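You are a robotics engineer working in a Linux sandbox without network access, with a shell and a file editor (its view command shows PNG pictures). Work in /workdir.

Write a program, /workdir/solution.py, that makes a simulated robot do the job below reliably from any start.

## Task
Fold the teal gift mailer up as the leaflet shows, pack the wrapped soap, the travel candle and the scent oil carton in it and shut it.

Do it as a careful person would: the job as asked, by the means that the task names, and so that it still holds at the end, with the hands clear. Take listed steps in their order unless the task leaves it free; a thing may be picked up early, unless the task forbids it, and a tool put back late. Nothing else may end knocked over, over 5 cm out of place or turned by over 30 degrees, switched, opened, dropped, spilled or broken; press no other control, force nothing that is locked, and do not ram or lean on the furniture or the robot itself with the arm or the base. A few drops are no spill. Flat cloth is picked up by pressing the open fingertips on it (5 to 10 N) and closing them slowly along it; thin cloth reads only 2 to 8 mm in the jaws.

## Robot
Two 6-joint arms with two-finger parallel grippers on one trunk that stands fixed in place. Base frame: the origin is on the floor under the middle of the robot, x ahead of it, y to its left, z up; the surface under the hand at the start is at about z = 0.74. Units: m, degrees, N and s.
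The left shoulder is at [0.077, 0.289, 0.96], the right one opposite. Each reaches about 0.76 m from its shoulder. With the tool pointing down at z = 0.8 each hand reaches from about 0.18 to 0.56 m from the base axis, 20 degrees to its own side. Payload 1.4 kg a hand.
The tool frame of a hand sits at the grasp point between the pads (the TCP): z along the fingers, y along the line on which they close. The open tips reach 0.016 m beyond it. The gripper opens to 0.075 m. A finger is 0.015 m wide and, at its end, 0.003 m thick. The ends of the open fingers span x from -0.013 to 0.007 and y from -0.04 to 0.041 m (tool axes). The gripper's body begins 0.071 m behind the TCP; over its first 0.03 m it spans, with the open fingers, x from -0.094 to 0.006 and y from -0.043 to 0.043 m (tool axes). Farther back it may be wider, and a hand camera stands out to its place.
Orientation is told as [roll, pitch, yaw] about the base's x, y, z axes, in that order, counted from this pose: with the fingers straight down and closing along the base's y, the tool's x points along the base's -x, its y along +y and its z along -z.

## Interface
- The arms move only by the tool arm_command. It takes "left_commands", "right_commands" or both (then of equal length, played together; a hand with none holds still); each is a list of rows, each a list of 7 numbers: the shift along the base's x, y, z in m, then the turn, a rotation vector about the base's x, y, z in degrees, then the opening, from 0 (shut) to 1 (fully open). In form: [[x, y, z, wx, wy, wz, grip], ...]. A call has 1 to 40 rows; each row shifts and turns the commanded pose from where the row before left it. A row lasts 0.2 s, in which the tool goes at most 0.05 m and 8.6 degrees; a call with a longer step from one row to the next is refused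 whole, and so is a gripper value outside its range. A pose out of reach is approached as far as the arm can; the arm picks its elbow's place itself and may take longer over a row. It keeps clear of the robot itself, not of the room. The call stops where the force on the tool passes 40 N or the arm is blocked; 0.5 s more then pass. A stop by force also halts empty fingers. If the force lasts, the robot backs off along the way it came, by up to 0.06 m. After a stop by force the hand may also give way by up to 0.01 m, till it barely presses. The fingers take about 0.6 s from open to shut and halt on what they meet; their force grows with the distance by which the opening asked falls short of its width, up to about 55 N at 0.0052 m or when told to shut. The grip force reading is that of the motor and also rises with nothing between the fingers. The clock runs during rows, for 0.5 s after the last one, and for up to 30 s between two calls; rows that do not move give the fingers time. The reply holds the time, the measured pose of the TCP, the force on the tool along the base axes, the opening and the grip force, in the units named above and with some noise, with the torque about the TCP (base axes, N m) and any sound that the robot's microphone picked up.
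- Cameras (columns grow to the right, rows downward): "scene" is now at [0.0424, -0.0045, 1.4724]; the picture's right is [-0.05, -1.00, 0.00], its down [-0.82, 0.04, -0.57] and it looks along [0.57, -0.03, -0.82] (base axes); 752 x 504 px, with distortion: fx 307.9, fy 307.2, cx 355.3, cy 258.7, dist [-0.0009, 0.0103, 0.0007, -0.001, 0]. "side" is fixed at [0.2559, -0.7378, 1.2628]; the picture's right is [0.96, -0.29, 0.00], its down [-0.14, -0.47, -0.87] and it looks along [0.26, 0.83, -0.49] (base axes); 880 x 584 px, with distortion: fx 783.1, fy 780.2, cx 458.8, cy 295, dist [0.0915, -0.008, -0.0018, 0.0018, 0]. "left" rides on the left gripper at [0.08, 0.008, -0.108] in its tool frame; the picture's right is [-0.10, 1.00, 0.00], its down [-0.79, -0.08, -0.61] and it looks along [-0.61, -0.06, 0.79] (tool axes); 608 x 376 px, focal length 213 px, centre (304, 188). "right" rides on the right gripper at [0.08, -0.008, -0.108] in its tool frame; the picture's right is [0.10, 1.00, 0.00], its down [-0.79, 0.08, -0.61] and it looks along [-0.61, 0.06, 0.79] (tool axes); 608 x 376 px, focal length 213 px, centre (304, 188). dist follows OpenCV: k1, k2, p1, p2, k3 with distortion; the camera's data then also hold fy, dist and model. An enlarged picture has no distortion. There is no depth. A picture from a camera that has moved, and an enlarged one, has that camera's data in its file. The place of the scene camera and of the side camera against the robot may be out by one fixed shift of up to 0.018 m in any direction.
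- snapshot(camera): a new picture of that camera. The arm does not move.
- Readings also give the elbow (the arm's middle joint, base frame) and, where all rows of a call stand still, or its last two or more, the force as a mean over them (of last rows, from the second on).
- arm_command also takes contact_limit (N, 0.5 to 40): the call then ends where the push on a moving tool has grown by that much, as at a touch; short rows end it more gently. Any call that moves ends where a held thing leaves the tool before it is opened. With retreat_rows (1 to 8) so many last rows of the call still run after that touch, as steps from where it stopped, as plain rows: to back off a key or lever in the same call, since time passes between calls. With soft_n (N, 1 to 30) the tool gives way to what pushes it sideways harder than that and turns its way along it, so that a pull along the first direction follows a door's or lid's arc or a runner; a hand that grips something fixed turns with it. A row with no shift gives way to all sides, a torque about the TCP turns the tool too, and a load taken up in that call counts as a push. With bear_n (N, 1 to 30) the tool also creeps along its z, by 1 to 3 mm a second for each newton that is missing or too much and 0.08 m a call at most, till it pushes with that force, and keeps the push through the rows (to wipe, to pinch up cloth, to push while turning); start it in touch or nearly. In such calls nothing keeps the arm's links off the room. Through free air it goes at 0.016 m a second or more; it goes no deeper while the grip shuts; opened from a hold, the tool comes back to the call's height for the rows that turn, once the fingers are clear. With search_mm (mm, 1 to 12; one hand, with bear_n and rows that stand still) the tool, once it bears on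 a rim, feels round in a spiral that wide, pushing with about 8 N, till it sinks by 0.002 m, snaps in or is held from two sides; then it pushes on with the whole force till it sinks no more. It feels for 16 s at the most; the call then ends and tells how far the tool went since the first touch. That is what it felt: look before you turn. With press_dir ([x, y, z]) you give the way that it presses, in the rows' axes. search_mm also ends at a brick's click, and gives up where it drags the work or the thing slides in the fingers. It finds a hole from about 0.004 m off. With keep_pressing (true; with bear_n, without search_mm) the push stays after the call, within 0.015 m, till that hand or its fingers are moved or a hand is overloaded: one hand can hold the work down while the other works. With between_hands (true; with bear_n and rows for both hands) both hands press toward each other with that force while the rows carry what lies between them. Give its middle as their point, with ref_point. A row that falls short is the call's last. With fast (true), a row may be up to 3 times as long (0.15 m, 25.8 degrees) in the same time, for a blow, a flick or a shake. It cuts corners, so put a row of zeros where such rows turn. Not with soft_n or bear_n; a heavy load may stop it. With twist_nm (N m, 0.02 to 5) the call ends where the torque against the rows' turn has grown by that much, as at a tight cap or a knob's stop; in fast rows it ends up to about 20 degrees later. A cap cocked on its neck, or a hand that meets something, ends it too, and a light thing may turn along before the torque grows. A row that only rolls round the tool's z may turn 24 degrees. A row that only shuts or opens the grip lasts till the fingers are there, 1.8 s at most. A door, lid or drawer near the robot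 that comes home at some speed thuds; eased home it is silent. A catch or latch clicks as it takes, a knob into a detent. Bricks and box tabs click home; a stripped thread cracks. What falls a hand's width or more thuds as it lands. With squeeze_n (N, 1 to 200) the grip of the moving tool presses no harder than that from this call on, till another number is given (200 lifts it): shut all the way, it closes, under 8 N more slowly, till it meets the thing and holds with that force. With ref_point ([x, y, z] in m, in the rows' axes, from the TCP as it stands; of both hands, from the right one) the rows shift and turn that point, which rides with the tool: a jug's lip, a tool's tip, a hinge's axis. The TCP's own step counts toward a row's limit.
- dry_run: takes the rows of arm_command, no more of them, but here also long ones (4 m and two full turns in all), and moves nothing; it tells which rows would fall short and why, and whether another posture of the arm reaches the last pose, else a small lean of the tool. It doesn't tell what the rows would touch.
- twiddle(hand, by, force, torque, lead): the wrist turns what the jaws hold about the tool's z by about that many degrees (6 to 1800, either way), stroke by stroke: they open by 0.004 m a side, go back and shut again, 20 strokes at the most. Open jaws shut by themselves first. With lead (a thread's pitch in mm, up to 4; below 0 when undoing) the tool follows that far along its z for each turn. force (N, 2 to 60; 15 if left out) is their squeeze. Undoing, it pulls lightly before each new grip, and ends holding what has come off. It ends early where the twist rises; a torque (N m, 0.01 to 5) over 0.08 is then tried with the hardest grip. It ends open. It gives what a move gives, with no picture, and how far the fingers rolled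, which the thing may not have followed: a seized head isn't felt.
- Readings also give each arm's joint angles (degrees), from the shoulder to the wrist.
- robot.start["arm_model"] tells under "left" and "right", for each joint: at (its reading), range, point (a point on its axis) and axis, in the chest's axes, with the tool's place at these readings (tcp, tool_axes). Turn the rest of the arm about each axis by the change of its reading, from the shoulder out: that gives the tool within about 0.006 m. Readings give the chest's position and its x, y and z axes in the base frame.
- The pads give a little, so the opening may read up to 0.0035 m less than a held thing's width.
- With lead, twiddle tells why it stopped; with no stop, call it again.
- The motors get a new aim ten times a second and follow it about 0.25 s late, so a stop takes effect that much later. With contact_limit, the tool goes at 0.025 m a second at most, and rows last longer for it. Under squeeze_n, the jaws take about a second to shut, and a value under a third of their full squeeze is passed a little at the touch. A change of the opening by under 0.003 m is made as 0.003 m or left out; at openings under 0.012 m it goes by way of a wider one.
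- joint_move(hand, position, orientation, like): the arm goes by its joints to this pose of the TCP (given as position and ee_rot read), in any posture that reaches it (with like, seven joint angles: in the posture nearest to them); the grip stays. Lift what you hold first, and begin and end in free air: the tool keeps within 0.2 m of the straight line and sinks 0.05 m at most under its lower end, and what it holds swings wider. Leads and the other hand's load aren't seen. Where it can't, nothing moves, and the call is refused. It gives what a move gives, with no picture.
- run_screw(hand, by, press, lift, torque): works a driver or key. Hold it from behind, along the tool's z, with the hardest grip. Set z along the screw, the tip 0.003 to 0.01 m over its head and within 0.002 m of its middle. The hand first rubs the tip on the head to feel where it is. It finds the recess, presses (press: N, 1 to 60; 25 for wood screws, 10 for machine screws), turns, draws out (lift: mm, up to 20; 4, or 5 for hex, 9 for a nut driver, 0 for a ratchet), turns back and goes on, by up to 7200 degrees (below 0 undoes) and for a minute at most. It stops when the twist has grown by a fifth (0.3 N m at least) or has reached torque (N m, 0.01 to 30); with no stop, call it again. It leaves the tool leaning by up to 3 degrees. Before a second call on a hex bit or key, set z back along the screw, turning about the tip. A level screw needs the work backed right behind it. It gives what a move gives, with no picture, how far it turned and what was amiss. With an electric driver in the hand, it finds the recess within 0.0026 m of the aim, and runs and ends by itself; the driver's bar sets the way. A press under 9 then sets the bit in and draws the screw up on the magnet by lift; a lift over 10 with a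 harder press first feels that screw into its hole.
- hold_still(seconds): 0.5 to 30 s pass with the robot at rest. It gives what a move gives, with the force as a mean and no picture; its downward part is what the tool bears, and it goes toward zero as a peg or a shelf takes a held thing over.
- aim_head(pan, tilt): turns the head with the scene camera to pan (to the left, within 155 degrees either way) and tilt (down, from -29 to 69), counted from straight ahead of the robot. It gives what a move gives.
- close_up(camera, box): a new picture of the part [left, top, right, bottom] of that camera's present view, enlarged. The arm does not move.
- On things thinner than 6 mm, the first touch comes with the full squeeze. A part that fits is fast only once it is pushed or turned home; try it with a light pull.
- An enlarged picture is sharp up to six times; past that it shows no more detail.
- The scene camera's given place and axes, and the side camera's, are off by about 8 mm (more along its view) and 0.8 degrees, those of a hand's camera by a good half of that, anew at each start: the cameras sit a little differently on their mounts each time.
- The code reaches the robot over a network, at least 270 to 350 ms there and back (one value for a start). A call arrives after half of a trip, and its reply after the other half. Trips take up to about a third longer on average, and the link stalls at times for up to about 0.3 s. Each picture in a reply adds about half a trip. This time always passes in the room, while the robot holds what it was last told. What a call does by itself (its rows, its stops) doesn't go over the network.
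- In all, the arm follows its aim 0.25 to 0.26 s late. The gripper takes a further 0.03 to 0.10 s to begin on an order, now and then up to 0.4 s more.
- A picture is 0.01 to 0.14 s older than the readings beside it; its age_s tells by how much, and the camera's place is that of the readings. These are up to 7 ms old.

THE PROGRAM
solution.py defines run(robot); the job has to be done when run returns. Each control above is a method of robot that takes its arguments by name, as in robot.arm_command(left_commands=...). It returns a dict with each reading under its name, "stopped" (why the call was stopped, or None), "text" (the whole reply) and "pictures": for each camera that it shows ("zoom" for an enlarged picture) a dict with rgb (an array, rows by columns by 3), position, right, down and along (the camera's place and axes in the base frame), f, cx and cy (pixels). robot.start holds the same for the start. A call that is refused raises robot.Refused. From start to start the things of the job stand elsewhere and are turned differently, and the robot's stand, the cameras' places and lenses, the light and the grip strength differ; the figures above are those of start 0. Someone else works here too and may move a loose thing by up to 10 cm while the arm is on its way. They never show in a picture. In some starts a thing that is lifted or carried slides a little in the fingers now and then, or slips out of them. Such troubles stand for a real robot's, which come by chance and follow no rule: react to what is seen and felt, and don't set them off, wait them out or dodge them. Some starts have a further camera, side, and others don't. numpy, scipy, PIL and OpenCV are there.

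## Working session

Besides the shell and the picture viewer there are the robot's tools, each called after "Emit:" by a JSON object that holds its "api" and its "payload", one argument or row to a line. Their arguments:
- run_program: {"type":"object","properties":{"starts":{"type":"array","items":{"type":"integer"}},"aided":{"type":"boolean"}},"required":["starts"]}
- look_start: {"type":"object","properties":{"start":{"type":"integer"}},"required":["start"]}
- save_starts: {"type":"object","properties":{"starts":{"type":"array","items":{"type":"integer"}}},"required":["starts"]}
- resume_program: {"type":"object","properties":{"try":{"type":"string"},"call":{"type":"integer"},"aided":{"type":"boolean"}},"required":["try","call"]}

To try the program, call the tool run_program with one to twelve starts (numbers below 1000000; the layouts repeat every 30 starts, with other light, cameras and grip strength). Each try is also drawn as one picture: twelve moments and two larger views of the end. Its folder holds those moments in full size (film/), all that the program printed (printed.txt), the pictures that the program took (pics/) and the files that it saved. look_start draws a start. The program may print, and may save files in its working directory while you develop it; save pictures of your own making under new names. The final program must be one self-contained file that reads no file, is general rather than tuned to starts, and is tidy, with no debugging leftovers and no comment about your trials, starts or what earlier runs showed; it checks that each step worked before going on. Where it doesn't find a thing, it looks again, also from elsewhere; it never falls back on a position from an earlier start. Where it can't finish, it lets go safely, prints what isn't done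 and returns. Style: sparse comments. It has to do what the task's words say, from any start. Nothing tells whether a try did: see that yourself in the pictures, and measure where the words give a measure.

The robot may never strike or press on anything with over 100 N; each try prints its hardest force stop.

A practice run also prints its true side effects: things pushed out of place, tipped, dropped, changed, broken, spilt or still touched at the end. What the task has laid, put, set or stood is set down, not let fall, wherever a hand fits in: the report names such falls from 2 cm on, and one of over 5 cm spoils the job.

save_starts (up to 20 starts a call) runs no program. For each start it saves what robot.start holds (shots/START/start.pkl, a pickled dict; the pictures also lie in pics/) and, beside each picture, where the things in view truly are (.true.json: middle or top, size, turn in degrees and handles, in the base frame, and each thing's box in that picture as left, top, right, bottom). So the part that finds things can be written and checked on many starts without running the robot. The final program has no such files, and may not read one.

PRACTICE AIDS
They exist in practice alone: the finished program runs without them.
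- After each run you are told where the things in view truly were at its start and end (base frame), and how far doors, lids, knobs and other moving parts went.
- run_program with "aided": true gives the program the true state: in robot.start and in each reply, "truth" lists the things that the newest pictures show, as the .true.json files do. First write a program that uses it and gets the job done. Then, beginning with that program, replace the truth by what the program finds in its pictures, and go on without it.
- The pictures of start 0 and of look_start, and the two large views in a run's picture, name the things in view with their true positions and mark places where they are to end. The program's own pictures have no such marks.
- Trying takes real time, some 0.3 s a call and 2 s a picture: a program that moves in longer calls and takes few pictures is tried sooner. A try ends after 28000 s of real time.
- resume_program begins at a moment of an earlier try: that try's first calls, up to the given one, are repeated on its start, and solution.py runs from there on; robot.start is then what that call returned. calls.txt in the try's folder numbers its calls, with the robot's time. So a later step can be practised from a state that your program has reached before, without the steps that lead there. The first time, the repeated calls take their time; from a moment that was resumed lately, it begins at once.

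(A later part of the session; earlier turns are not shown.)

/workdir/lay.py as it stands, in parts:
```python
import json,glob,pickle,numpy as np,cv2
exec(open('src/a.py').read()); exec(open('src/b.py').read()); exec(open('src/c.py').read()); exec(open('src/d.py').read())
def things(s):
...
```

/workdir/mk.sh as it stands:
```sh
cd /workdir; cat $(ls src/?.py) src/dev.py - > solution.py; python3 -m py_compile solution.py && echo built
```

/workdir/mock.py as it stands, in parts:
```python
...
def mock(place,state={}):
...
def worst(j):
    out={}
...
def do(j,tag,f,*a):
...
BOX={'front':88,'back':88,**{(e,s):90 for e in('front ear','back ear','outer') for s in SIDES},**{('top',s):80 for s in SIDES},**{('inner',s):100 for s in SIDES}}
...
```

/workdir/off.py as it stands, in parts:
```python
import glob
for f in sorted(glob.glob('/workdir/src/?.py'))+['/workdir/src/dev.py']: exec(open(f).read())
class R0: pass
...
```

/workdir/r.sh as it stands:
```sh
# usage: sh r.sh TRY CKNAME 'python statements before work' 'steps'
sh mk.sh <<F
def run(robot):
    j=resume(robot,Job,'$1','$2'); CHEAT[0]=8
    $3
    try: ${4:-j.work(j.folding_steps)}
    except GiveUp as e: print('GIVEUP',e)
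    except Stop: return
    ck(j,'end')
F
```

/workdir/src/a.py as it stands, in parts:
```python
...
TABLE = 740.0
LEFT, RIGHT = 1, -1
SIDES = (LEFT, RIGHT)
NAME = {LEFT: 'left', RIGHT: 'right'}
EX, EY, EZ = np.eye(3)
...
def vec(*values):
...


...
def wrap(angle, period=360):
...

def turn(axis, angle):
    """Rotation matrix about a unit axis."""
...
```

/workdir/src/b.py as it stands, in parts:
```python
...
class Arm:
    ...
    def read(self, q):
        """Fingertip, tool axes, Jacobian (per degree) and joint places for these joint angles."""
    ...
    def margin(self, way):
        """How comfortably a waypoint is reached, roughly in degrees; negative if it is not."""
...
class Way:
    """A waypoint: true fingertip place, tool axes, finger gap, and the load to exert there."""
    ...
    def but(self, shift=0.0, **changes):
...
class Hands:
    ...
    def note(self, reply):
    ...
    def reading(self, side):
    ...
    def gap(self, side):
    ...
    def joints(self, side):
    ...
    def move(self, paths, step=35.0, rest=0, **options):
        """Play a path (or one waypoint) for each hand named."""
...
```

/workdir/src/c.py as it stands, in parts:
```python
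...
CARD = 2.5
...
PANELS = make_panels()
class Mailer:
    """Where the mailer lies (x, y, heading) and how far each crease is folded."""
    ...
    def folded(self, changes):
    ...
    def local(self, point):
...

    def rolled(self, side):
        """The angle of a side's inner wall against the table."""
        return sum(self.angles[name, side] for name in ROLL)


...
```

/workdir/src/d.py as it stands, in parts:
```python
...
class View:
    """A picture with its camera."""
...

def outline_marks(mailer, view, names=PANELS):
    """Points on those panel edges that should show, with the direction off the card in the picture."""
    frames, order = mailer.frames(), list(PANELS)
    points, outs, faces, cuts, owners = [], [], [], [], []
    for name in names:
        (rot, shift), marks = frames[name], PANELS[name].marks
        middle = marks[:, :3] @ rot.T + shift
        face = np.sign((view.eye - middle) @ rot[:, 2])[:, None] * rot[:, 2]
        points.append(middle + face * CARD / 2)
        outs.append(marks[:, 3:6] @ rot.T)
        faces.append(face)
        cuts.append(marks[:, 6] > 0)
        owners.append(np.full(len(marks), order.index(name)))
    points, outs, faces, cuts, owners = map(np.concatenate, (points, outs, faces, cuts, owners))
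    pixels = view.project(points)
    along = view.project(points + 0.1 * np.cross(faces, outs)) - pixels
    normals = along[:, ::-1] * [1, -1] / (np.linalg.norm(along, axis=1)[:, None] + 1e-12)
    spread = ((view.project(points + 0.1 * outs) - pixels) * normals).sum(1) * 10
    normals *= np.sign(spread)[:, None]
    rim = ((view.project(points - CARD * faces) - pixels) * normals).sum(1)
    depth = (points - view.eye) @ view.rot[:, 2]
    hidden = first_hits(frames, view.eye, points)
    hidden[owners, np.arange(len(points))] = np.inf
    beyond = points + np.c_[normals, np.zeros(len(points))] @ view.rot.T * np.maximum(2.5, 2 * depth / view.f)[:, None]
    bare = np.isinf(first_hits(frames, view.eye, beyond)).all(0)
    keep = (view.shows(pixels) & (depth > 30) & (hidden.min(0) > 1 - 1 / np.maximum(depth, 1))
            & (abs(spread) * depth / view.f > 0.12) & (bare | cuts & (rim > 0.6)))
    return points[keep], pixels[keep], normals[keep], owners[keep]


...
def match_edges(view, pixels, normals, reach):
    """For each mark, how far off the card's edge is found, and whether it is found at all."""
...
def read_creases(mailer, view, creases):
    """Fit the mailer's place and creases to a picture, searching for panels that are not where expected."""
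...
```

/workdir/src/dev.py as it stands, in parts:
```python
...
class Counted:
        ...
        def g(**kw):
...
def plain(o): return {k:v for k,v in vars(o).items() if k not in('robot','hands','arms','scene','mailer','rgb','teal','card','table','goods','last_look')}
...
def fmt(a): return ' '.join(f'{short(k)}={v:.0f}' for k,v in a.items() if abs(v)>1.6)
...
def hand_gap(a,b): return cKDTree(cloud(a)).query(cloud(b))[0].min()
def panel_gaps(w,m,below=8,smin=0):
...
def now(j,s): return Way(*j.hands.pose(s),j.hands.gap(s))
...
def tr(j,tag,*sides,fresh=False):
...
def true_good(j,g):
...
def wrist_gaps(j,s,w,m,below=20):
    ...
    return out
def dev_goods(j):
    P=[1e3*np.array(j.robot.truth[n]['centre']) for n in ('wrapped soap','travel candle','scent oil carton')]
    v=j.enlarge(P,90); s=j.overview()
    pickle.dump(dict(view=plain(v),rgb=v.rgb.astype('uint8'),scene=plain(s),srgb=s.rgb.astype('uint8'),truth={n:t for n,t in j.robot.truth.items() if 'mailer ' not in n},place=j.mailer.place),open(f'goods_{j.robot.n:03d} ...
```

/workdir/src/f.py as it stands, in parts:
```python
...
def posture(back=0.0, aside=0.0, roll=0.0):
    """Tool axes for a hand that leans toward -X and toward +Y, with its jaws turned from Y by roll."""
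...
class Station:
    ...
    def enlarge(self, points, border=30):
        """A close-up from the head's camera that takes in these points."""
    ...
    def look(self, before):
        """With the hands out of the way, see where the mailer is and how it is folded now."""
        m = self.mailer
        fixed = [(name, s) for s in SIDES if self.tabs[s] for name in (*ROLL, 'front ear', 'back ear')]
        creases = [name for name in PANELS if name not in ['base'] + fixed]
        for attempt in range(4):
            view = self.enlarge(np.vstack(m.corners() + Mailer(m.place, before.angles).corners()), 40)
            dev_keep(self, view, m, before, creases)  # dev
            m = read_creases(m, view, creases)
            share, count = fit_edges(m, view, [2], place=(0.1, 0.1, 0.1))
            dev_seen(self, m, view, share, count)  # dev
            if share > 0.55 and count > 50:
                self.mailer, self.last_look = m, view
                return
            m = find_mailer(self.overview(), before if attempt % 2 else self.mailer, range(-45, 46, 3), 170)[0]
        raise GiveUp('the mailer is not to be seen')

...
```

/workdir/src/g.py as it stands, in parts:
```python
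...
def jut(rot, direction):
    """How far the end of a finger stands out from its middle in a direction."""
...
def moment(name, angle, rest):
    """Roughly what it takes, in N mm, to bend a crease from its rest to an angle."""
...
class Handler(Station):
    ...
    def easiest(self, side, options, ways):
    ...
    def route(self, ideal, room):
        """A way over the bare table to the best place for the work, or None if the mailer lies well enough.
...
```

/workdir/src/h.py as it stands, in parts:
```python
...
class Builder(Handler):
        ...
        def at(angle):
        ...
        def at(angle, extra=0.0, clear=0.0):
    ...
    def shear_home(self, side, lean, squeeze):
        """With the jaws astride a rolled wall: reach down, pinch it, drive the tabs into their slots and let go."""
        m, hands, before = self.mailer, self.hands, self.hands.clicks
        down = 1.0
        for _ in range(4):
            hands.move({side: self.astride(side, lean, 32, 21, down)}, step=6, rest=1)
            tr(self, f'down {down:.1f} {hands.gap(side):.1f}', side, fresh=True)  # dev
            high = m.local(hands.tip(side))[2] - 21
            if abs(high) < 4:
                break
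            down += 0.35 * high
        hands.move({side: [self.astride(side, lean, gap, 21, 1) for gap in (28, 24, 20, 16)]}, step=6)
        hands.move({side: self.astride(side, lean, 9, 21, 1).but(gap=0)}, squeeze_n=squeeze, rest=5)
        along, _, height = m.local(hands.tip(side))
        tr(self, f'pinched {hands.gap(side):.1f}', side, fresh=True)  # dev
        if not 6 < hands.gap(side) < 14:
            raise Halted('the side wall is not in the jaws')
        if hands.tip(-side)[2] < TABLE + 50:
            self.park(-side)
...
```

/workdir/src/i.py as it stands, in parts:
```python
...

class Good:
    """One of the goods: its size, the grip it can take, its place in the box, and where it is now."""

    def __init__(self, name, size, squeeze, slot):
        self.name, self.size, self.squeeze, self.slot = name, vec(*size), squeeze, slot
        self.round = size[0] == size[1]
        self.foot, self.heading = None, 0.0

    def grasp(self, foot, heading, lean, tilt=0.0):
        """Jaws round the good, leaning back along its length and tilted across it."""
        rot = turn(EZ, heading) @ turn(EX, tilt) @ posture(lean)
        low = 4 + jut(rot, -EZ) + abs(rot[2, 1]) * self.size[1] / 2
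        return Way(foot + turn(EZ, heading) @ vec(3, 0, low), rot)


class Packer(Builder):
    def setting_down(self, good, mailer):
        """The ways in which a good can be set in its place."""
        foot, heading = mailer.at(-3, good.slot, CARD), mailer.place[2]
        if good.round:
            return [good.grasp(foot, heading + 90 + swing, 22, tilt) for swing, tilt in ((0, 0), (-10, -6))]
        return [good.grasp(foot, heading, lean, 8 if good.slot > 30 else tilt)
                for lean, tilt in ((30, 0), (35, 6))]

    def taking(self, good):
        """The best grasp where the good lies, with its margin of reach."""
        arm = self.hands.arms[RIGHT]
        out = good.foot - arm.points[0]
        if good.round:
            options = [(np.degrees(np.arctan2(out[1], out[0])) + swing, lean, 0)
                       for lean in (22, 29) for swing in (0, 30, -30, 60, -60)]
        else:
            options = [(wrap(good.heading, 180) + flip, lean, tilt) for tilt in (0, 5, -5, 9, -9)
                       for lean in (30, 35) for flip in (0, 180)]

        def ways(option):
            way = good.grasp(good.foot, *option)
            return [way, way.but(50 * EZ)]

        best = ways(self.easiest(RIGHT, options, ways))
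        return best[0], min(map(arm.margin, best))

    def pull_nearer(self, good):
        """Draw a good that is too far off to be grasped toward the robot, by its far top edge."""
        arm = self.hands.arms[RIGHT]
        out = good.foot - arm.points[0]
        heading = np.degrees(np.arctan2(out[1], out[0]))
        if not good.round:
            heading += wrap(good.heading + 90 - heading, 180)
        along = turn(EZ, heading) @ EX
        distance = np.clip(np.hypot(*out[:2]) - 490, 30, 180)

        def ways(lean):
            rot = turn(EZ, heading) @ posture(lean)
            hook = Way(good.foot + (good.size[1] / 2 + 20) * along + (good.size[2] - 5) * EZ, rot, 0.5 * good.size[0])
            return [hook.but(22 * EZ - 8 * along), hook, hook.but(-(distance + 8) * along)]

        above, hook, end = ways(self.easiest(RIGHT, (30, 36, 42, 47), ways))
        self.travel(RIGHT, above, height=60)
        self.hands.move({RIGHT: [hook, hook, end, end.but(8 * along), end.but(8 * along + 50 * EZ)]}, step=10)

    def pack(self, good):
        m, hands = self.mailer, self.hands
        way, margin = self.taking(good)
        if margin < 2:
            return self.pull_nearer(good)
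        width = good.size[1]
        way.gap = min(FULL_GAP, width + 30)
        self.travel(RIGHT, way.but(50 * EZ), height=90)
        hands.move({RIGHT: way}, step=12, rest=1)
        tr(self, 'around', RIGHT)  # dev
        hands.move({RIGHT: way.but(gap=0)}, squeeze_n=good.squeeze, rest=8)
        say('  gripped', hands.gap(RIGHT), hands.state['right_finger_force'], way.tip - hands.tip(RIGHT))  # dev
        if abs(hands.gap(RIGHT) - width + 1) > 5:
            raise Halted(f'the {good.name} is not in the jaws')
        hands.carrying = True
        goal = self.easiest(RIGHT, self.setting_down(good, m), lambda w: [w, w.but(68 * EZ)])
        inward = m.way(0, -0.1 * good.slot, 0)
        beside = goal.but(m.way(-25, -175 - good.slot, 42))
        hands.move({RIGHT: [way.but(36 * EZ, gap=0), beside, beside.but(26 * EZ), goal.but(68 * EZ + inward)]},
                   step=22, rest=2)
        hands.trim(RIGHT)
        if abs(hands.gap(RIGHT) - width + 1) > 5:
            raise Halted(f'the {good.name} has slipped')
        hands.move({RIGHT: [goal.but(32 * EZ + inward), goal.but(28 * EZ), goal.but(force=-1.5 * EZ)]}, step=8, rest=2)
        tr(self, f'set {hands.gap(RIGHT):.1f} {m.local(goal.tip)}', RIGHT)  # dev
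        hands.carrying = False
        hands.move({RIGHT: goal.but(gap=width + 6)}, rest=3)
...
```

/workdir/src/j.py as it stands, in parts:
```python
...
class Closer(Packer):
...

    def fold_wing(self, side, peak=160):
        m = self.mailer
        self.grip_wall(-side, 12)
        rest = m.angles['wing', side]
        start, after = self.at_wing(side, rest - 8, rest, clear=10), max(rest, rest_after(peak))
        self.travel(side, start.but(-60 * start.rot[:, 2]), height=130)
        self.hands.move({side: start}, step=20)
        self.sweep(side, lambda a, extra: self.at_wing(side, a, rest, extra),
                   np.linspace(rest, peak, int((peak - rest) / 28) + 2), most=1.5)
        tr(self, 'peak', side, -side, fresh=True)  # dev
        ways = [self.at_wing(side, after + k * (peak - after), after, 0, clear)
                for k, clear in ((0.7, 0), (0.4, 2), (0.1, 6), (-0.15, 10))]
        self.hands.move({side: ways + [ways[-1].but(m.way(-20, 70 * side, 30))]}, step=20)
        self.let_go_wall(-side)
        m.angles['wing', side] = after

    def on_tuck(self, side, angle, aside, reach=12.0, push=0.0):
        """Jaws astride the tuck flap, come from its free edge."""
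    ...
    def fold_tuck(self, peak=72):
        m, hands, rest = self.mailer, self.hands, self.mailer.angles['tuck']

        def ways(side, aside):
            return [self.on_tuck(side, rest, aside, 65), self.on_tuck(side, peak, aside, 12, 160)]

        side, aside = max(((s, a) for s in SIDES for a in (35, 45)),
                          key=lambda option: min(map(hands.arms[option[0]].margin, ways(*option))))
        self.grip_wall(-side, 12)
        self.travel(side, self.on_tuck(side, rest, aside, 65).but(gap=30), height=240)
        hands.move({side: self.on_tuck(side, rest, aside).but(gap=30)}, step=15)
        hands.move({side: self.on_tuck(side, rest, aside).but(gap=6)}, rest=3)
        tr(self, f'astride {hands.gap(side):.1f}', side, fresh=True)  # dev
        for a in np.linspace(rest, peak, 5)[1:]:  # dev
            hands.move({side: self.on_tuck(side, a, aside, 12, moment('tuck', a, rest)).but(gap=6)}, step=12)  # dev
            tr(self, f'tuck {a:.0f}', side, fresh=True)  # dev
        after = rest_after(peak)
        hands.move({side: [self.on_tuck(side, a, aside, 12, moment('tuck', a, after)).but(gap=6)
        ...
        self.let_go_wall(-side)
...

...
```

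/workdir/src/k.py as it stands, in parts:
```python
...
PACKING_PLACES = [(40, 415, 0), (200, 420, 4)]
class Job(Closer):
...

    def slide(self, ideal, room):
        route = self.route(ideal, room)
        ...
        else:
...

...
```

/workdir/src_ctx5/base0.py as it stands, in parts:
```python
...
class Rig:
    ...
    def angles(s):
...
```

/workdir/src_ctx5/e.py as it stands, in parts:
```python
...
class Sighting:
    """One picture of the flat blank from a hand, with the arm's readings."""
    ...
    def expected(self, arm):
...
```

Emit:
{"api": "resume_program", "payload": {
  "try": "049_start3",
  "call": 176,
  "aided": true
}}

```text
start 3: the program ran to its end; ended at 610 s after 77 calls; force stops 0; side effects: none; picture: runs/051_start3/film.png
truly, at the start (base frame, m): teal gift mailer middle [0.424, 0.196, 0.741], turned -98.0 degrees; wrapped soap middle [0.323, -0.21, 0.759], turned -77.0 degrees; teal gift mailer inside top [0.428, 0.195, 0.743], turned -98.0 degrees; travel candle middle [0.413, -0.198, 0.761], turned -80.0 degrees; scent oil carton middle [0.495, -0.176, 0.761], turned -85.0 degrees; teal gift mailer right front ear middle [0.33, 0.094, 0.741], turned to -0.0 degrees (shut 90.0, open 0.0); teal gift mailer right outer wall middle [0.408, 0.076, 0.741], turned to -0.0 degrees (shut 90.0, open 0.0); teal gift mailer right wall top middle [0.404, 0.045, 0.741], turned to 0.0 degrees (shut 90.0, open 0.0); teal gift mailer front wall middle [0.344, 0.207, 0.741], turned to 0.0 degrees (shut 90.0, open 0.0); teal gift mailer right inner wall middle [0.4, 0.015, 0.741], turned to 0.0 degrees (shut 90.0, open 0.0); teal gift mailer right back ear middle [0.489, 0.073, 0.741], turned to 0.0 degrees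 (shut 90.0, open 0.0); teal gift mailer back wall middle [0.505, 0.185, 0.741], turned to -0.0 degrees (shut 90.0, open 0.0); teal gift mailer left front ear middle [0.36, 0.319, 0.741], turned to -0.0 degrees (shut 90.0, open 0.0); teal gift mailer left outer wall middle [0.44, 0.316, 0.741], turned to -0.0 degrees (shut 90.0, open 0.0); teal gift mailer right lid wing middle [0.572, 0.073, 0.741], turned to 0.0 degrees (shut 90.0, open 0.0); teal gift mailer left wall top middle [0.444, 0.346, 0.741], turned to 0.0 degrees (shut 90.0, open 0.0)
truly, at the end (base frame, m): teal gift mailer middle [0.4, 0.11, 0.741], turned -89.0 degrees; wrapped soap middle [0.323, -0.21, 0.759], turned -77.0 degrees; teal gift mailer inside top [0.404, 0.11, 0.743], turned -89.0 degrees; travel candle middle [0.413, -0.198, 0.761], turned -80.0 degrees; scent oil carton middle [0.495, -0.176, 0.761], turned -85.0 degrees; teal gift mailer left wall top middle [0.399, 0.2, 0.797], turned to 80.4 degrees (shut 90.0, open 0.0); teal gift mailer left front ear middle [0.368, 0.2, 0.768], turned to 89.5 degrees (shut 90.0, open 0.0); teal gift mailer left lid wing middle [0.453, 0.213, 0.85], turned to 7.4 degrees (shut 90.0, open 0.0); teal gift mailer left outer wall middle [0.399, 0.203, 0.769], turned to 89.6 degrees (shut 90.0, open 0.0); teal gift mailer left inner wall middle [0.399, 0.196, 0.771], turned to 98.8 degrees (shut 90.0, open 0.0); teal gift mailer left back ear middle [0.43, 0.201, 0.768], turned to 89.5 degrees (shut 90.0, open 0.0); gift goods board middle [0.412, -0.194, 0.744], turned -80.0 degrees; teal gift mailer front wall middle [0.346, 0.109, 0.769], turned to 89.1 degrees (shut 90.0, open 0.0); teal gift mailer tuck flap middle [0.459, 0.111, 0.925], turned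 to 0.0 degrees (shut 90.0, open 0.0); teal gift mailer lid middle [0.457, 0.111, 0.849], turned to -0.9 degrees (shut 90.0, open 0.0); teal gift mailer back wall middle [0.455, 0.111, 0.769], turned to 89.1 degrees (shut 90.0, open 0.0)
truly, parts that move: teal gift mailer right front ear turns from 90 (shut) to 0 (open) degrees: -0 at the start, -0 to 92.8 on the way, 89.4 at the end; teal gift mailer right outer wall turns from 90 (shut) to 0 (open) degrees: -0 at the start, -0 to 90.5 on the way, 89.5 at the end; teal gift mailer right wall top turns from 90 (shut) to 0 (open) degrees: 0 at the start, -0.3 to 98.3 on the way, 85.4 at the end; teal gift mailer front wall turns from 90 (shut) to 0 (open) degrees: 0 at the start, 0 to 89.1 on the way, 89.1 at the end; teal gift mailer right inner wall turns from 90 (shut) to 0 (open) degrees: 0 at the start, 0 to 107 on the way, 93.8 at the end; teal gift mailer right back ear turns from 90 (shut) to 0 (open) degrees: 0 at the start, 0 to 90 on the way, 89.4 at the end; teal gift mailer back wall turns from 90 (shut) to 0 (open) degrees: -0 at the start, -0 to 89.1 on the way, 89.1 at the end; teal gift mailer left front ear turns from 90 (shut) to 0 (open) degrees: -0 at the start, -0 to 154.6 on the way, 89.5 at the end
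0.9 -2.3] | front=84 back=88 lid=1 Lfrea=80 Lbaea=90 Lwi=11 Rfrea=89 Rbaea=89 Rou=86 Rto=85 Rin=36 | [412. 118.   3.] 
  bent r:[  2. -81.  45.] F[ 0.1 -0.4 -1.9] | Rou=88 Rto=93 | [412. 118.   3.] 
  down 1.0 31.2 r:[  3. -75.  30.] F[ 0.9  0.3 -3.6] | front=86 Rfrea=93 Rou=90 Rto=97 Rin=47 | [412. 118.   3.] 
  down 4.0 31.2 r:[ -1. -76.  14.] F[-1.  -0.9 -1.3] | Rfrea=91 Rto=98 Rin=57 | [412. 118.   3.] 
  down 1.5 31.2 r:[ -2. -76.  13.] F[-0.9 -1.   1.5] | Rfrea=90 | [412. 118.   3.] 
  down -1.3 31.2 r:[ -2. -76.  14.] F[-0.7 -0.7  3.5] | Rou=89 Rin=56 | [412. 118.   3.] 
  ! 197 arm_command stopped in row 6 (right hand): the held thing left the tool; the commanded pose is now the measured one []
  pinched 8.7 r:[ -1. -87.  16.] F[-0.6 -0.6  0.9] | front=84 Rto=73 Rin=107 | [413. 118.   3.] 
  tilt 0 8.7 r:[ -3. -89.  19.] F[  0.5   0.  -17.5] | front=82 lid=0 Lfrea=73 | [411. 115.   2.] 
  ! 204 arm_command None ['heard: click, click']
  tilt 9 12.0 r:[ -2. -89.  19.] F[ -0.1  -5.8 -13.9] | Rbaea=90 Rou=90 Rto=81 Rin=99 | [412. 115.   3.] 
  look 208 [410.3 131.1   3.2] 0.71/239 front=87 Lfrea=75 Lto=-3 Lin=4 Rou=90 Rto=80 Rin=100 | off [-1.7 17.1  0.2] lid 4!=0 Lto -3!=0 Lin 4!=0
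== fold_ears1 call 208 t=500
  ear 164 l:[-38.  59.  18.] F[-1.8 -1.  -0.6] | front=88 Lfrea=155 Lwi=10 | [410. 114.   3.] 
  look 221 [404.8 125.2   2.9] 0.70/236 Lfrea=93 | off [-1.2 17.2  0.9] lid 4!=0 Lto -3!=0 Lin 4!=0
== pry_side1 call 221 t=533
  pinched 60.3 l:[-12. 179.   2.] F[ -1.    2.6 -26.1] | lid=-1 Lfrea=93 Rou=90 Rto=82 Rin=97 |  
  rocked 54.0 l:[ -8. 173.  21.] F[ -0.2   3.1 -20.7] | Lto=5 Lin=30 Lwi=7 |  
  look 229 [405.1 125.1   3.3] 0.71/239 lid=2 Lin=12 Lwi=7 | off [-1.9 17.1  0.3] lid 2!=-1 Lto -3!=0 Lin 12!=9
== roll_side1 call 229 t=554
  rolled l:[-1. 88. 55.] F[-0.9  0.6 -3.1] | Lbaea=91 Lou=90 Lto=87 Lin=31 Rto=85 Rin=94 | [407. 103.   2.] 
  bent l:[ 1. 79. 44.] F[-0.4  1.2 -1. ] | Lfrea=90 Lbaea=90 Lou=88 Lto=98 Lin=32 | [407. 103.   2.] 
  down 1.0 30.9 l:[ 3. 75. 23.] F[-0.4  0.4 -1.5] | Lin=53 | [407. 103.   2.] 
  pinched 8.7 l:[ 3. 85. 23.] F[-0.3  0.6 -1.2] | Lou=90 Lto=71 Lin=110 | [407. 103.   2.] 
  tilt 0 8.7 l:[ 2. 81. 24.] F[  0.    1.1 -16.5] | Lto=72 Lin=108 | [404.  98.   1.] 
  ! 249 arm_command None ['heard: click, click']
  tilt 9 10.5 l:[ 2. 79. 24.] F[ -0.4   7.6 -12.5] | Lto=80 Lin=101 | [404.  98.   1.] 
  look 253 [400.5 126.3   1.2] 0.57/184 Lfrea=90 Lou=90 Lto=80 Lin=100 | off [ 0.5 16.3  0.2] 
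== end call 253 t=609
```

```bash
cd /workdir; head -c 1500 $(ls -d runs/* | tail -1)/printed.txt
```

```text
  look 177 [409.  131.2   2.2] 0.73/269 front=83 back=86 lid=5 Lfrea=94 Lbaea=90 Lwi=11 Rfrea=89 Rbaea=89 Rto=-4 Rin=13 | off [-1.  17.2  0.2] lid 5!=1
== roll_side-1 call 177 t=0
  rolled r:[ -1. -86.  51.] F[-0.9 -0.9 -2.3] | front=84 back=88 lid=1 Lfrea=80 Lbaea=90 Lwi=11 Rfrea=89 Rbaea=89 Rou=86 Rto=85 Rin=36 | [412. 118.   3.] 
  bent r:[  2. -81.  45.] F[ 0.1 -0.4 -1.9] | Rou=88 Rto=93 | [412. 118.   3.] 
  down 1.0 31.2 r:[  3. -75.  30.] F[ 0.9  0.3 -3.6] | front=86 Rfrea=93 Rou=90 Rto=97 Rin=47 | [412. 118.   3.] 
  down 4.0 31.2 r:[ -1. -76.  14.] F[-1.  -0.9 -1.3] | Rfrea=91 Rto=98 Rin=57 | [412. 118.   3.] 
  down 1.5 31.2 r:[ -2. -76.  13.] F[-0.9 -1.   1.5] | Rfrea=90 | [412. 118.   3.] 
  down -1.3 31.2 r:[ -2. -76.  14.] F[-0.7 -0.7  3.5] | Rou=89 Rin=56 | [412. 118.   3.] 
  ! 197 arm_command stopped in row 6 (right hand): the held thing left the tool; the commanded pose is now the measured one []
  pinched 8.7 r:[ -1. -87.  16.] F[-0.6 -0.6  0.9] | front=84 Rto=73 Rin=107 | [413. 118.   3.] 
  tilt 0 8.7 r:[ -3. -89.  19.] F[  0.5   0.  -17.5] | front=82 lid=0 Lfrea=73 | [411. 115.   2.] 
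  ! 204 arm_command None ['heard: click, click']
  tilt 9 12.0 r:[ -2. -89.  19.] F[ -0.1  -5.8 -13.9] | Rbaea=90 Rou=90 Rto=81 Rin=99 | [412. 115.   3.] 
  look 208 [410.3 131.1   3.2] 0.71/239 front=87 Lfrea=75 Lto=-3 Lin=4 Rou=90 Rto=80 Rin=100 | off [-1.7 17.1  0.2] lid 4!=0 Lto -3!=0 Lin 4!=0
== fold_ears1 call 208 t=500
  ear 164 l:[-38.  59.  18.] F[-1.8 -1.  -0.6] |
```

```bash
cd /workdir
cat > vl.py <<'E'
from off import *
import sys
def load(f):
    d=pickle.load(open(f,'rb')); v=View(dict(rgb=d['rgb'],right=[1,0,0],down=[0,1,0],along=[0,0,1],position=[0,0,0],f=1,cx=0,cy=0)); vars(v).update(d['view']); return d,v
def draw(m,v,k=2):
    im=cv2.resize(v.rgb.astype('uint8'),None,fx=k,fy=k,interpolation=cv2.INTER_CUBIC)
    _,px,n,o=outline_marks(m,v); ms,fd=match_edges(v,px,n,2); g=fd&(abs(ms)<1.2)
    for p,ok in zip(px,g): cv2.circle(im,tuple(np.round((p+0.5)*k-0.5).astype(int)),2,(255,255,0) if ok else (255,0,0),-1)
    return im
if __name__=='__main__':
    d,v=load(sys.argv[1]); m=read_creases(Mailer(d['place'],d['prior']),v,d['creases'])
    print(fmt(m.angles)); cv2.imwrite('pics/v.png',draw(m,v)[:,:,::-1])
E
python3 vl.py runs/051_start3/look_253.pkl
python3 - <<'E'
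import pickle,cv2,numpy as np
d=pickle.load(open('/workdir/runs/048_start3/goods_032.pkl','rb')) if False else None
import glob
f=glob.glob('/workdir/runs/048_start3/goods_*.pkl')[0]; d=pickle.load(open(f,'rb'))
cv2.imwrite('/workdir/pics/g.png',d['rgb'][:,:,::-1]); print(f,d['truth'].keys())
E
```

```text
front=87 back=88 Lfrea=90 Lbaea=90 Lou=90 Lto=80 Lin=100 Lwi=9 Rfrea=90 Rbaea=90 Rou=90 Rto=80 Rin=100 Rwi=2
/workdir/runs/048_start3/goods_034.pkl dict_keys(['teal gift mailer', 'wrapped soap', 'travel candle', 'scent oil carton', 'gift goods board'])
```

View /workdir/pics/v.png

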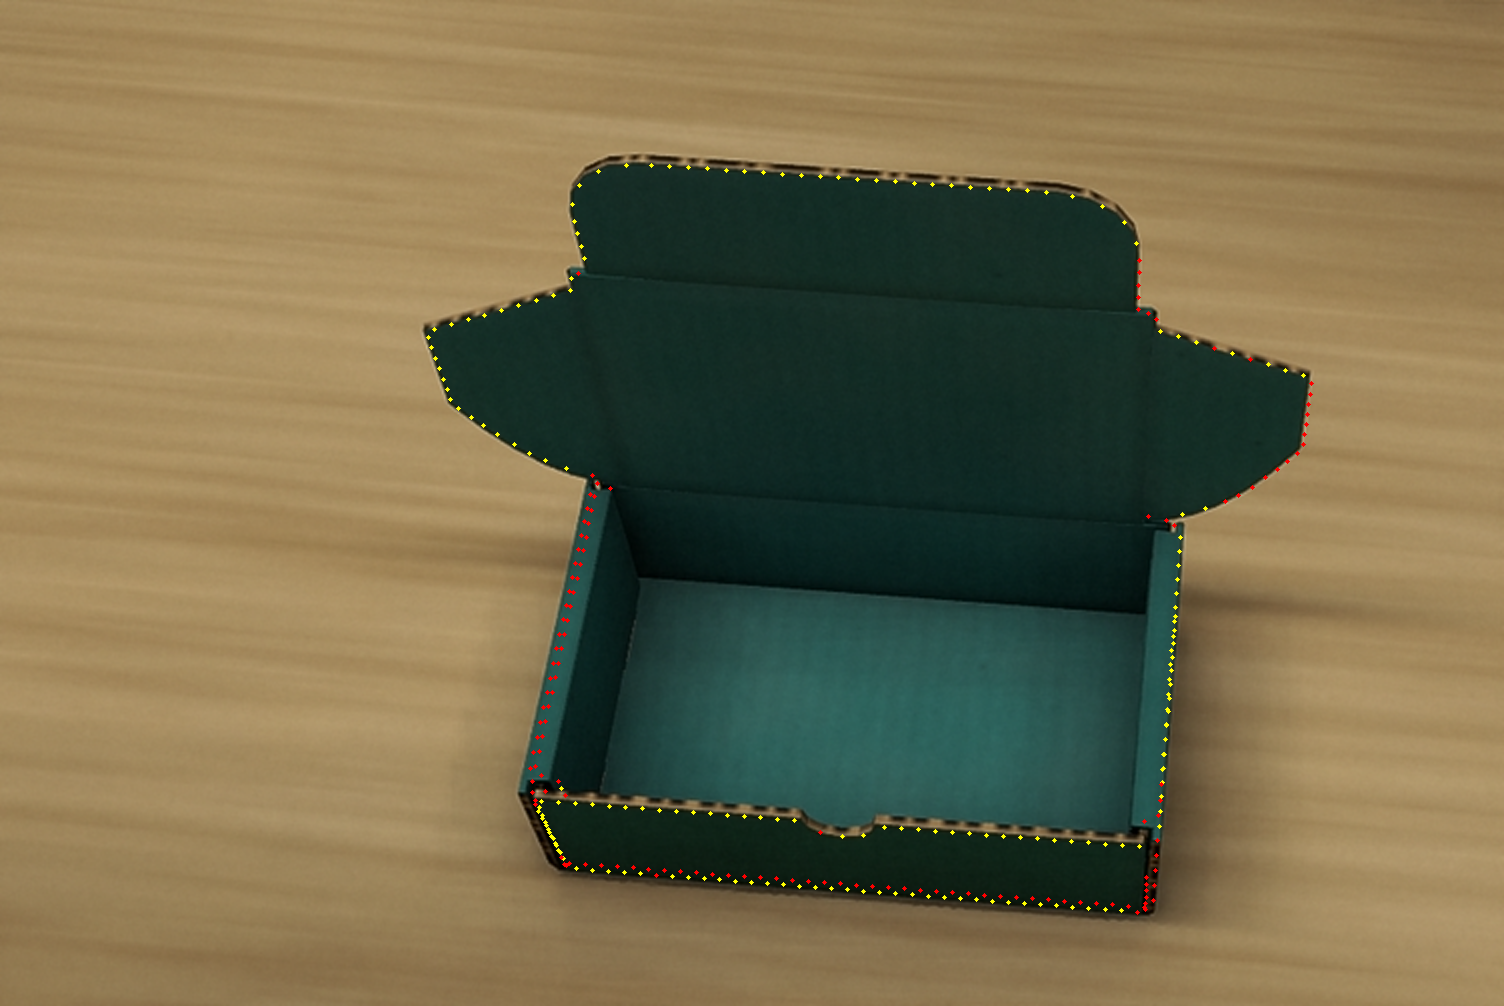

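View /workdir/pics/g.png

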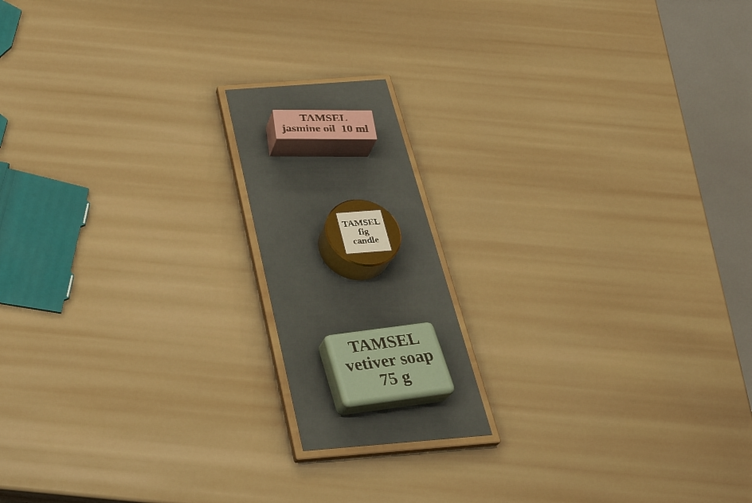

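```bash
cd /workdir; python3 - <<'E'
s=open('src/c.py').read()
s=s.replace('''    def rolled(self''','''    def exposed(self):
        """The panels whose edges are not covered by others."""
        covered = [(ear, s) for s in SIDES if self.rolled(s) > 250 for ear in ('front ear', 'back ear')]
        return [name for name in PANELS if name not in covered + ['base'] * bool(self.angles['front'] > 60)]

    def rolled(self''')
open('src/c.py','w').write(s)
s=open('src/d.py').read()
s=s.replace("def outline_marks(mailer, view, names=PANELS):","def outline_marks(mailer, view):").replace("    for name in names:\n        (rot, shift), marks","    for name in mailer.exposed():\n        (rot, shift), marks")
open('src/d.py','w').write(s)
s=open('src/f.py').read()
s=s.replace("share > 0.55 and count > 50","share > 0.45 and count > 50"); open('src/f.py','w').write(s)
s=open('src/h.py').read()
s=s.replace("            if abs(high) < 4:\n","            if high < 4:\n").replace("down += 0.35 * high","down += 0.25 * high"); open('src/h.py','w').write(s)
s=open('src/i.py').read()
s=s.replace('''        self.foot, self.heading = None, 0.0
''','''        self.foot, self.heading = None, 0.0

    def __repr__(self):
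        return self.name
''')
s=s.replace('''class Packer(Builder):
''','''class Packer(Builder):
    def __init__(self, robot):
        super().__init__(robot)
        self.goods = make_goods()

    def packed(self, good):
        return good.foot is not None and (abs(self.mailer.local(good.foot)[:2]) < (45, 80)).all()

''')
s=s.replace('''class Packer(''','''def make_goods():
    return [Good('wrapped soap', (72, 48, 21), 15, 8), Good('travel candle', (50, 50, 24), 15, -50),
            Good('scent oil carton', (70, 24, 24), 7, 55)]


class Packer(''')
s=s.replace("        hands.move({RIGHT: way}, step=12, rest=1)\n","        dev_hand(self, good)  # dev\n        self.untouched = False\n        hands.move({RIGHT: way}, step=12, rest=1)\n")
open('src/i.py','w').write(s)
s=open('src/k.py').read()
s=s.replace('''    def slide(self''','''    def packing_steps(self):
        if self.route(PACKING_PLACES, 45):
            yield 2, None, self.slide, PACKING_PLACES, 45
        dev_goods(self)  # dev
        for good in sorted(self.goods, key=lambda g: np.linalg.norm(g.foot - self.hands.arms[RIGHT].points[0])):
            if not self.packed(good):
                yield 6, f'the {good.name} is not in the box', self.pack, good

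    def slide(self''')
open('src/k.py','w').write(s)
s=open('src/dev.py').read()
s=s[:s.index("def dev_goods")]+'''def goods_truth(j): return {n:t for n,t in j.robot.truth.items() if 'mailer ' not in n}
def dev_goods(j):
    v=j.enlarge([vec(x,y,TABLE) for x in (250,700) for y in(-430,j.mailer.place[1]+80)],0)
    pickle.dump(dict(view=plain(v),rgb=v.rgb.astype('uint8'),truth=goods_truth(j),place=j.mailer.place),open(f'goods_{j.robot.n:03d}.pkl','wb'))
    for g in j.goods: true_good(j,g)
    print('  goods',*[f"{j.mailer.local(g.foot)} {wrap(g.heading-j.mailer.place[2],180):.0f}/{j.robot.truth[g.name]['tilt']:.0f}" for g in j.goods if j.packed(g)])
def dev_hand(j,g):
    h=j.hands; p=h.note(j.robot.snapshot(camera='right'))['pictures']['right']; s=Sighting(p,h.joints(RIGHT),h.reading(RIGHT),h.gap(RIGHT)); v=s.view; v.rot,v.eye=s.expected(h.arms[RIGHT])
    pickle.dump(dict(view=plain(v),rgb=v.rgb.astype('uint8'),truth=goods_truth(j),name=g.name),open(f'hand_{j.robot.n:03d}.pkl','wb'))
'''
open('src/dev.py','w').write(s)
E
python3 vl.py runs/051_start3/look_253.pkl
sh r.sh 051_start3 end "j.goods=make_goods(); j.offset=(-1,17.2,0.3)" "j.work(j.packing_steps)"
```

```text
front=87 back=89 Lfrea=90 Lbaea=90 Lou=90 Lto=80 Lin=100 Lwi=7 Rfrea=90 Rbaea=90 Rou=90 Rto=80 Rin=100
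built
```

Emit:
{"api": "resume_program", "payload": {
  "try": "051_start3",
  "call": 253,
  "aided": true
}}

```text
start 3: the program ran to its end; ended at 725 s after 47 calls; force stops 0; side effects: none; picture: runs/052_start3/film.png
truly, at the start (base frame, m): teal gift mailer middle [0.424, 0.196, 0.741], turned -98.0 degrees; wrapped soap middle [0.323, -0.21, 0.759], turned -77.0 degrees; teal gift mailer inside top [0.428, 0.195, 0.743], turned -98.0 degrees; travel candle middle [0.413, -0.198, 0.761], turned -80.0 degrees; scent oil carton middle [0.495, -0.176, 0.761], turned -85.0 degrees; teal gift mailer right front ear middle [0.33, 0.094, 0.741], turned to -0.0 degrees (shut 90.0, open 0.0); teal gift mailer right outer wall middle [0.408, 0.076, 0.741], turned to -0.0 degrees (shut 90.0, open 0.0); teal gift mailer right wall top middle [0.404, 0.045, 0.741], turned to 0.0 degrees (shut 90.0, open 0.0); teal gift mailer front wall middle [0.344, 0.207, 0.741], turned to 0.0 degrees (shut 90.0, open 0.0); teal gift mailer right inner wall middle [0.4, 0.015, 0.741], turned to 0.0 degrees (shut 90.0, open 0.0); teal gift mailer right back ear middle [0.489, 0.073, 0.741], turned to 0.0 degrees (shut 90.0, open 0.0); teal gift mailer back wall middle [0.505, 0.185, 0.741], turned to -0.0 degrees (shut 90.0, open 0.0); teal gift mailer left front ear middle [0.36, 0.319, 0.741], turned to -0.0 degrees (shut 90.0, open 0.0); teal gift mailer left outer wall middle [0.44, 0.316, 0.741], turned to -0.0 degrees (shut 90.0, open 0.0); teal gift mailer right lid wing middle [0.572, 0.073, 0.741], turned to 0.0 degrees (shut 90.0, open 0.0); teal gift mailer left wall top middle [0.444, 0.346, 0.741], turned to 0.0 degrees (shut 90.0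, open 0.0)
truly, at the end (base frame, m): teal gift mailer middle [0.406, 0.041, 0.741], turned -89.0 degrees; wrapped soap middle [0.407, 0.044, 0.753], turned 3.0 degrees; teal gift mailer inside top [0.41, 0.041, 0.743], turned -89.0 degrees; travel candle middle [0.409, -0.005, 0.755], turned -15.0 degrees; scent oil carton middle [0.401, 0.094, 0.755], turned -179.0 degrees; gift goods board middle [0.412, -0.194, 0.744], turned -80.0 degrees; teal gift mailer left wall top middle [0.404, 0.131, 0.797], turned to 80.4 degrees (shut 90.0, open 0.0); teal gift mailer left front ear middle [0.373, 0.131, 0.768], turned to 89.5 degrees (shut 90.0, open 0.0); teal gift mailer left lid wing middle [0.459, 0.144, 0.85], turned to 7.4 degrees (shut 90.0, open 0.0); teal gift mailer left outer wall middle [0.404, 0.135, 0.769], turned to 89.6 degrees (shut 90.0, open 0.0); teal gift mailer left inner wall middle [0.404, 0.127, 0.771], turned to 98.8 degrees (shut 90.0, open 0.0); teal gift mailer left back ear middle [0.435, 0.132, 0.768], turned to 89.5 degrees (shut 90.0, open 0.0); teal gift mailer right front ear middle [0.377, -0.05, 0.768], turned to 89.5 degrees (shut 90.0, open 0.0); teal gift mailer right wall top middle [0.407, -0.049, 0.797], turned to 85.4 degrees (shut 90.0, open 0.0); teal gift mailer right lid wing middle [0.465, -0.06, 0.85], turned to 0.0 degrees (shut 90.0, open 0.0); teal gift mailer front wall middle [0.351, 0.04, 0.769], turned to 89.4 degrees (shut 90.0, open 0.0)
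truly, parts that move: teal gift mailer right front ear turns from 90 (shut) to 0 (open) degrees: -0 at the start, -0 to 92.8 on the way, 89.5 at the end; teal gift mailer right outer wall turns from 90 (shut) to 0 (open) degrees: -0 at the start, -0 to 90.5 on the way, 89.5 at the end; teal gift mailer right wall top turns from 90 (shut) to 0 (open) degrees: 0 at the start, -0.3 to 98.3 on the way, 85.4 at the end; teal gift mailer front wall turns from 90 (shut) to 0 (open) degrees: 0 at the start, 0 to 89.4 on the way, 89.4 at the end; teal gift mailer right inner wall turns from 90 (shut) to 0 (open) degrees: 0 at the start, 0 to 107 on the way, 94 at the end; teal gift mailer right back ear turns from 90 (shut) to 0 (open) degrees: 0 at the start, 0 to 90 on the way, 89.5 at the end; teal gift mailer back wall turns from 90 (shut) to 0 (open) degrees: -0 at the start, -0 to 89.3 on the way, 89 at the end; teal gift mailer left front ear turns from 90 (shut) to 0 (open) degrees: -0 at the start, -0 to 154.6 on the way, 89.5 at the end
  look 254 [400.8 127.6   1.2] 0.67/173 front=87 back=89 Lfrea=90 Lbaea=90 Lou=90 Lto=80 Lin=100 Lwi=7 Rfrea=90 Rbaea=90 Rou=90 Rto=80 Rin=100 | off [ 0.8 17.6  0.2] 
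== slide1 call 254 t=0
   route [400.8 127.6   1.2] [404.  52.   0.] 5
  look 263 [403.8  59.8  -0.3] 0.66/184  | off [ 0.8 17.8  0.7] Rto 80!=86
  goods
== packwrappeds1 call 264 t=631
  around r:[ -78. -255.   15.] F[0.2 0.1 0.7] | front=89 back=89 lid=-1 Lfrea=90 Lbaea=90 Lou=90 Lto=80 Lin=99 Lwi=7 Rfrea=90 Rbaea=90 Rou=90 Rto=86 Rin=94 |  
  gripped 47.7 15.8 [-1.1 -0.4  2.3]
  set 47.7 [-0.   8.   9.8] r:[-2.  6. 11.] F[ 0.8  0.4 -2.3] |  |  
  look 275 [403.9  59.7  -0.2] 0.65/181  | off [ 0.9 17.7  0.8] Rto 80!=86
  goods [-0.9  5.5  3. ] -0/0
== packtravelca1 call 276 t=662
  around r:[  13. -238.   16.] F[-0.4 -0.2  0.5] |  |  
  gripped 48.9 16.6 [-0.1 -0.7  2.2]
  ! 283 arm_command None ['the right forearm leant on something, up to 5 N: ']
  set 48.9 [ -3.  -47.    8.9] r:[  9. -36.  32.] F[ 0.5  1.1 -8. ] | lid=-2 |  
  ! 284 arm_command None ['the right forearm leant on something, up to 6 N: ']
  look 287 [406.7  58.6   1.4] 0.64/176  | off [ 0.7 17.6  0.4] Rto 80!=85
  goods [-1.6  5.6  3. ] -0/0 [  0.2 -46.4   3. ] -16/0
== packscentoil1 call 288 t=691
  around r:[  84. -216.   17.] F[-0.2 -0.  -0. ] |  |  
  gripped 23.7 7.1 [-1.2 -1.2  1.9]
  set 23.7 [-0.  55.  11.4] r:[-2. 53. 14.] F[ 1.4  1.3 -3.4] |  |  
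  look 299 [406.8  58.6   1.4] 0.65/179  | off [ 0.8 17.6  0.4] Rto 80!=85
  goods [-0.7  2.6  3. ] 2/0 [  0.1 -46.4   3. ] -16/0 [-5.5 52.7  3. ] -0/0
== end call 300 t=723
```

```bash
cd /workdir; cat > t8.py <<'E'
from mock import *
G=make_goods()
def test(g,x,y,hd,lean,tilt,places=((404,50,0),(420,160,3))):
    c=w=mg=99
    for p in places:
        j=J; m=j.mailer=Mailer(p).folded(BOX)
        way=g.grasp(m.at(x,y,CARD),p[2]+hd,lean,tilt).but(gap=g.size[1]+6)
        for dz in (0,30,68):
            ww=way.but(dz*EZ)
            if p==places[0]:
                pg=panel_gaps(ww,m,20,10); pg.pop('base',None); c=min([c]+[v[0] for v in pg.values()])
                if c<1: return None
            w=min([w]+list(wrist_gaps(j,RIGHT,ww,m,40).values())); mg=min(mg,j.hands.arms[RIGHT].margin(ww))
    return round(c,1),w,round(mg)
J=mock((404,50,0))
print('old',test(G[1],-3,-50,90,22,0),test(G[0],-3,8,0,30,0),test(G[2],-3,55,0,30,8))
R=[]
for x in(-10,0,10):
  for hd in (-75,-60,-45,-30,45,60,75,90,105):
    for lean in (10,22,30,38):
      for tilt in(-8,0,8):
        r=test(G[1],x,-50,hd,lean,tilt)
        if r: R.append((min(r[0]*2,r[1],r[2]+5),x,hd,lean,tilt,r))
for r in sorted(R,reverse=True)[:8]: print(r)
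print('mid',[(x,l,test(G[1],x,10,0,l,0)) for x in (15,22) for l in (34,38,42)])
print('soap',[(y,l,t,test(G[0],-5,y,0,l,t)) for y in (-43,-46) for l in (30,) for t in (-6,-10)])
E
python3 t8.py
```

```text
old (5.0, -31, 13) (12.6, 33, -3) (3.0, 99, -6)
(-3, 0, 90, 22, -8, (1.5, -3, 29))
(-4, 0, 90, 10, -8, (1.3, -4, -1))
(-13, 10, 90, 22, -8, (2.2, -13, 25))
(-15, 10, 90, 10, -8, (3.2, -15, -3))
(-33, 0, 90, 22, 0, (2.8, -33, 11))
(-34, 0, 90, 10, 0, (2.9, -34, -7))
(-36, -10, 90, 10, 8, (1.0, -36, -12))
mid [(15, 34, (2.3, 28, -3)), (15, 38, (10.1, 99, 0)), (15, 42, (14.6, 99, 12)), (22, 34, None), (22, 38, (3.1, 35, -1)), (22, 42, (11.0, 99, 8))]
soap [(-43, 30, -6, (1.9, 32, 12)), (-43, 30, -10, (6.2, 32, -1)), (-46, 30, -6, None), (-46, 30, -10, (3.3, 32, 0))]
```

```bash
cd /workdir
python3 - <<'E'
s=open('src/i.py').read()
old=s[s.index("class Good:"):s.index("class Packer")]
s=s.replace(old,'''class Good:
    """One of the goods: its size, the grip it can take, its place in the box, and where it is now."""

    def __init__(self, name, size, squeeze, slot, leans):
        self.name, self.size, self.squeeze, self.slot, self.leans = name, vec(*size), squeeze, slot, leans
        self.round = size[0] == size[1]
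        self.foot, self.heading = None, 0.0

    def __repr__(self):
        return self.name

    def grasp(self, foot, heading, lean, tilt=0.0):
        """Jaws round the good, leaning back along its length and tilted across it."""
        rot = turn(EZ, heading) @ turn(EX, tilt) @ posture(lean)
        low = 4 + jut(rot, -EZ) + abs(rot[2, 1]) * self.size[1] / 2
        return Way(foot + turn(EZ, heading) @ vec(4 if self.round else -2, 0, low), rot)


def make_goods():
    return [Good('travel candle', (50, 50, 24), 15, (17, 11.5), (40,)),
            Good('wrapped soap', (72, 48, 21), 15, (-5, -44), (31, 36)),
            Good('scent oil carton', (70, 24, 24), 7, (-5, 55), (31, 36))]


''')
old=s[s.index("    def setting_down"):s.index("    def pull_nearer")]
s=s.replace(old,'''    def taking(self, good):
        """The best grasp where the good lies, with its margin of reach."""
        arm = self.hands.arms[RIGHT]
        out = good.foot - arm.points[0]
        if good.round:
            options = [(np.degrees(np.arctan2(out[1], out[0])) + swing, lean, 0)
                       for lean in (38, 33) for swing in (0, 30, -30, 60, -60, 90, -90)]
        else:
            options = [(wrap(good.heading, 180) + flip, lean, tilt) for tilt in (0, 5, -5, 9, -9)
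                       for lean in good.leans for flip in (0, 180)]

        def ways(option):
            way = good.grasp(good.foot, *option)
            return [way, way.but(50 * EZ)]

        best = ways(self.easiest(RIGHT, options, ways))
        return best[0], min(map(arm.margin, best))

''')
old=s[s.index("        goal = self.easiest(RIGHT, self.setting"):s.index("        hands.move({RIGHT: [way.but(36")]
s=s.replace(old,'''        tilt = 0 if good.round else 9 * np.sign(good.slot[1])
        goal = self.easiest(RIGHT, [good.grasp(m.at(*good.slot, CARD), m.place[2], lean, tilt) for lean in good.leans],
                            lambda w: [w, w.but(68 * EZ)])
        inward = m.way(-5, -0.8 * tilt, 0)
        beside = goal.but(m.way(-25, -175 - good.slot[1], 42))
''')
open('src/i.py','w').write(s)
s=open('src/k.py').read()
s=s.replace("key=lambda g: np.linalg.norm(g.foot - self.hands.arms[RIGHT].points[0]))","key=lambda g: (not g.round, np.linalg.norm(g.foot - self.hands.arms[RIGHT].points[0])))")
s=s.replace('''    def slide(self''','''    def closing_steps(self):
        angles = self.mailer.angles
        for side in (RIGHT, LEFT):
            if angles['wing', side] < 82:
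                yield 3, 'a wing does not stay in', self.fold_wing, side
        if angles['tuck'] < 22:
            yield 3, 'the tuck flap does not stay bent', self.fold_tuck
        yield 1, None, self.tuck_in

    def slide(self''')
open('src/k.py','w').write(s)
s=open('src/j.py').read()
s=s.replace('''        for a in np.linspace(rest, peak, 5)[1:]:  # dev
            hands.move({side: self.on_tuck(side, a, aside, 12, moment('tuck', a, rest)).but(gap=6)}, step=12)  # dev
            tr(self, f'tuck {a:.0f}', side, fresh=True)  # dev
''','''        for a in np.linspace(rest, peak, 5)[1:]:
            hands.move({side: self.on_tuck(side, a, aside, 12, moment('tuck', a, rest)).but(gap=6)}, step=12)
            tr(self, f'tuck {a:.0f}', side, fresh=True)  # dev
''').replace("def fold_wing(self, side, peak=160)","def fold_wing(self, side, peak=163)")
open('src/j.py','w').write(s)
E
cat > t9.py <<'E'
from mock import *
for p in [(406,58,1),(420,160,3)]:
  j=mock(p,BOX); 
  for s in SIDES: do(j,'wing'+NAME[s][0],j.fold_wing,s)
  do(j,'tuck',j.fold_tuck); n=len(j.hands.log); do(j,'close',j.tuck_in); print(p,worst(j))
  for tag in ('wingl','wingr','tuck'): print(tag,min(hand_gap(w,o) for t,k,w,o in j.hands.log if t==tag))
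E
python3 t9.py; sh r.sh 052_start3 end "STOP[0]='tuck_in1'; VERBOSE[0]=3" "j.work(j.closing_steps)"
```

```text
(406, 58, 1) {'wingl': (np.float64(16.63472494021528), -1, [-12, -90, 39]), 'wingr': (np.float64(12.173186121938016), 1, [-12, 90, 39]), 'tuck': (np.float64(6.880326229174308), -1, [-164, -475, 240]), 'close': (np.float64(6.880326229174308), -1, [-164, -475, 240])}
wingl 45.61414777407497
wingr 45.61414777407496
tuck 64.7887737248732
(420, 160, 3) {'wingl': (np.float64(-0.6978607363757008), 1, [75, 168, 136]), 'wingr': (np.float64(15.081295891836348), 1, [-12, 90, 39]), 'tuck': (np.float64(4.873498621492477), 1, [62, 25, 240]), 'close': (np.float64(6.916755819410699), 1, [-154, 308, 240])}
wingl 45.61414777407495
wingr 45.61414777407493
tuck 64.78877372487322
built
```

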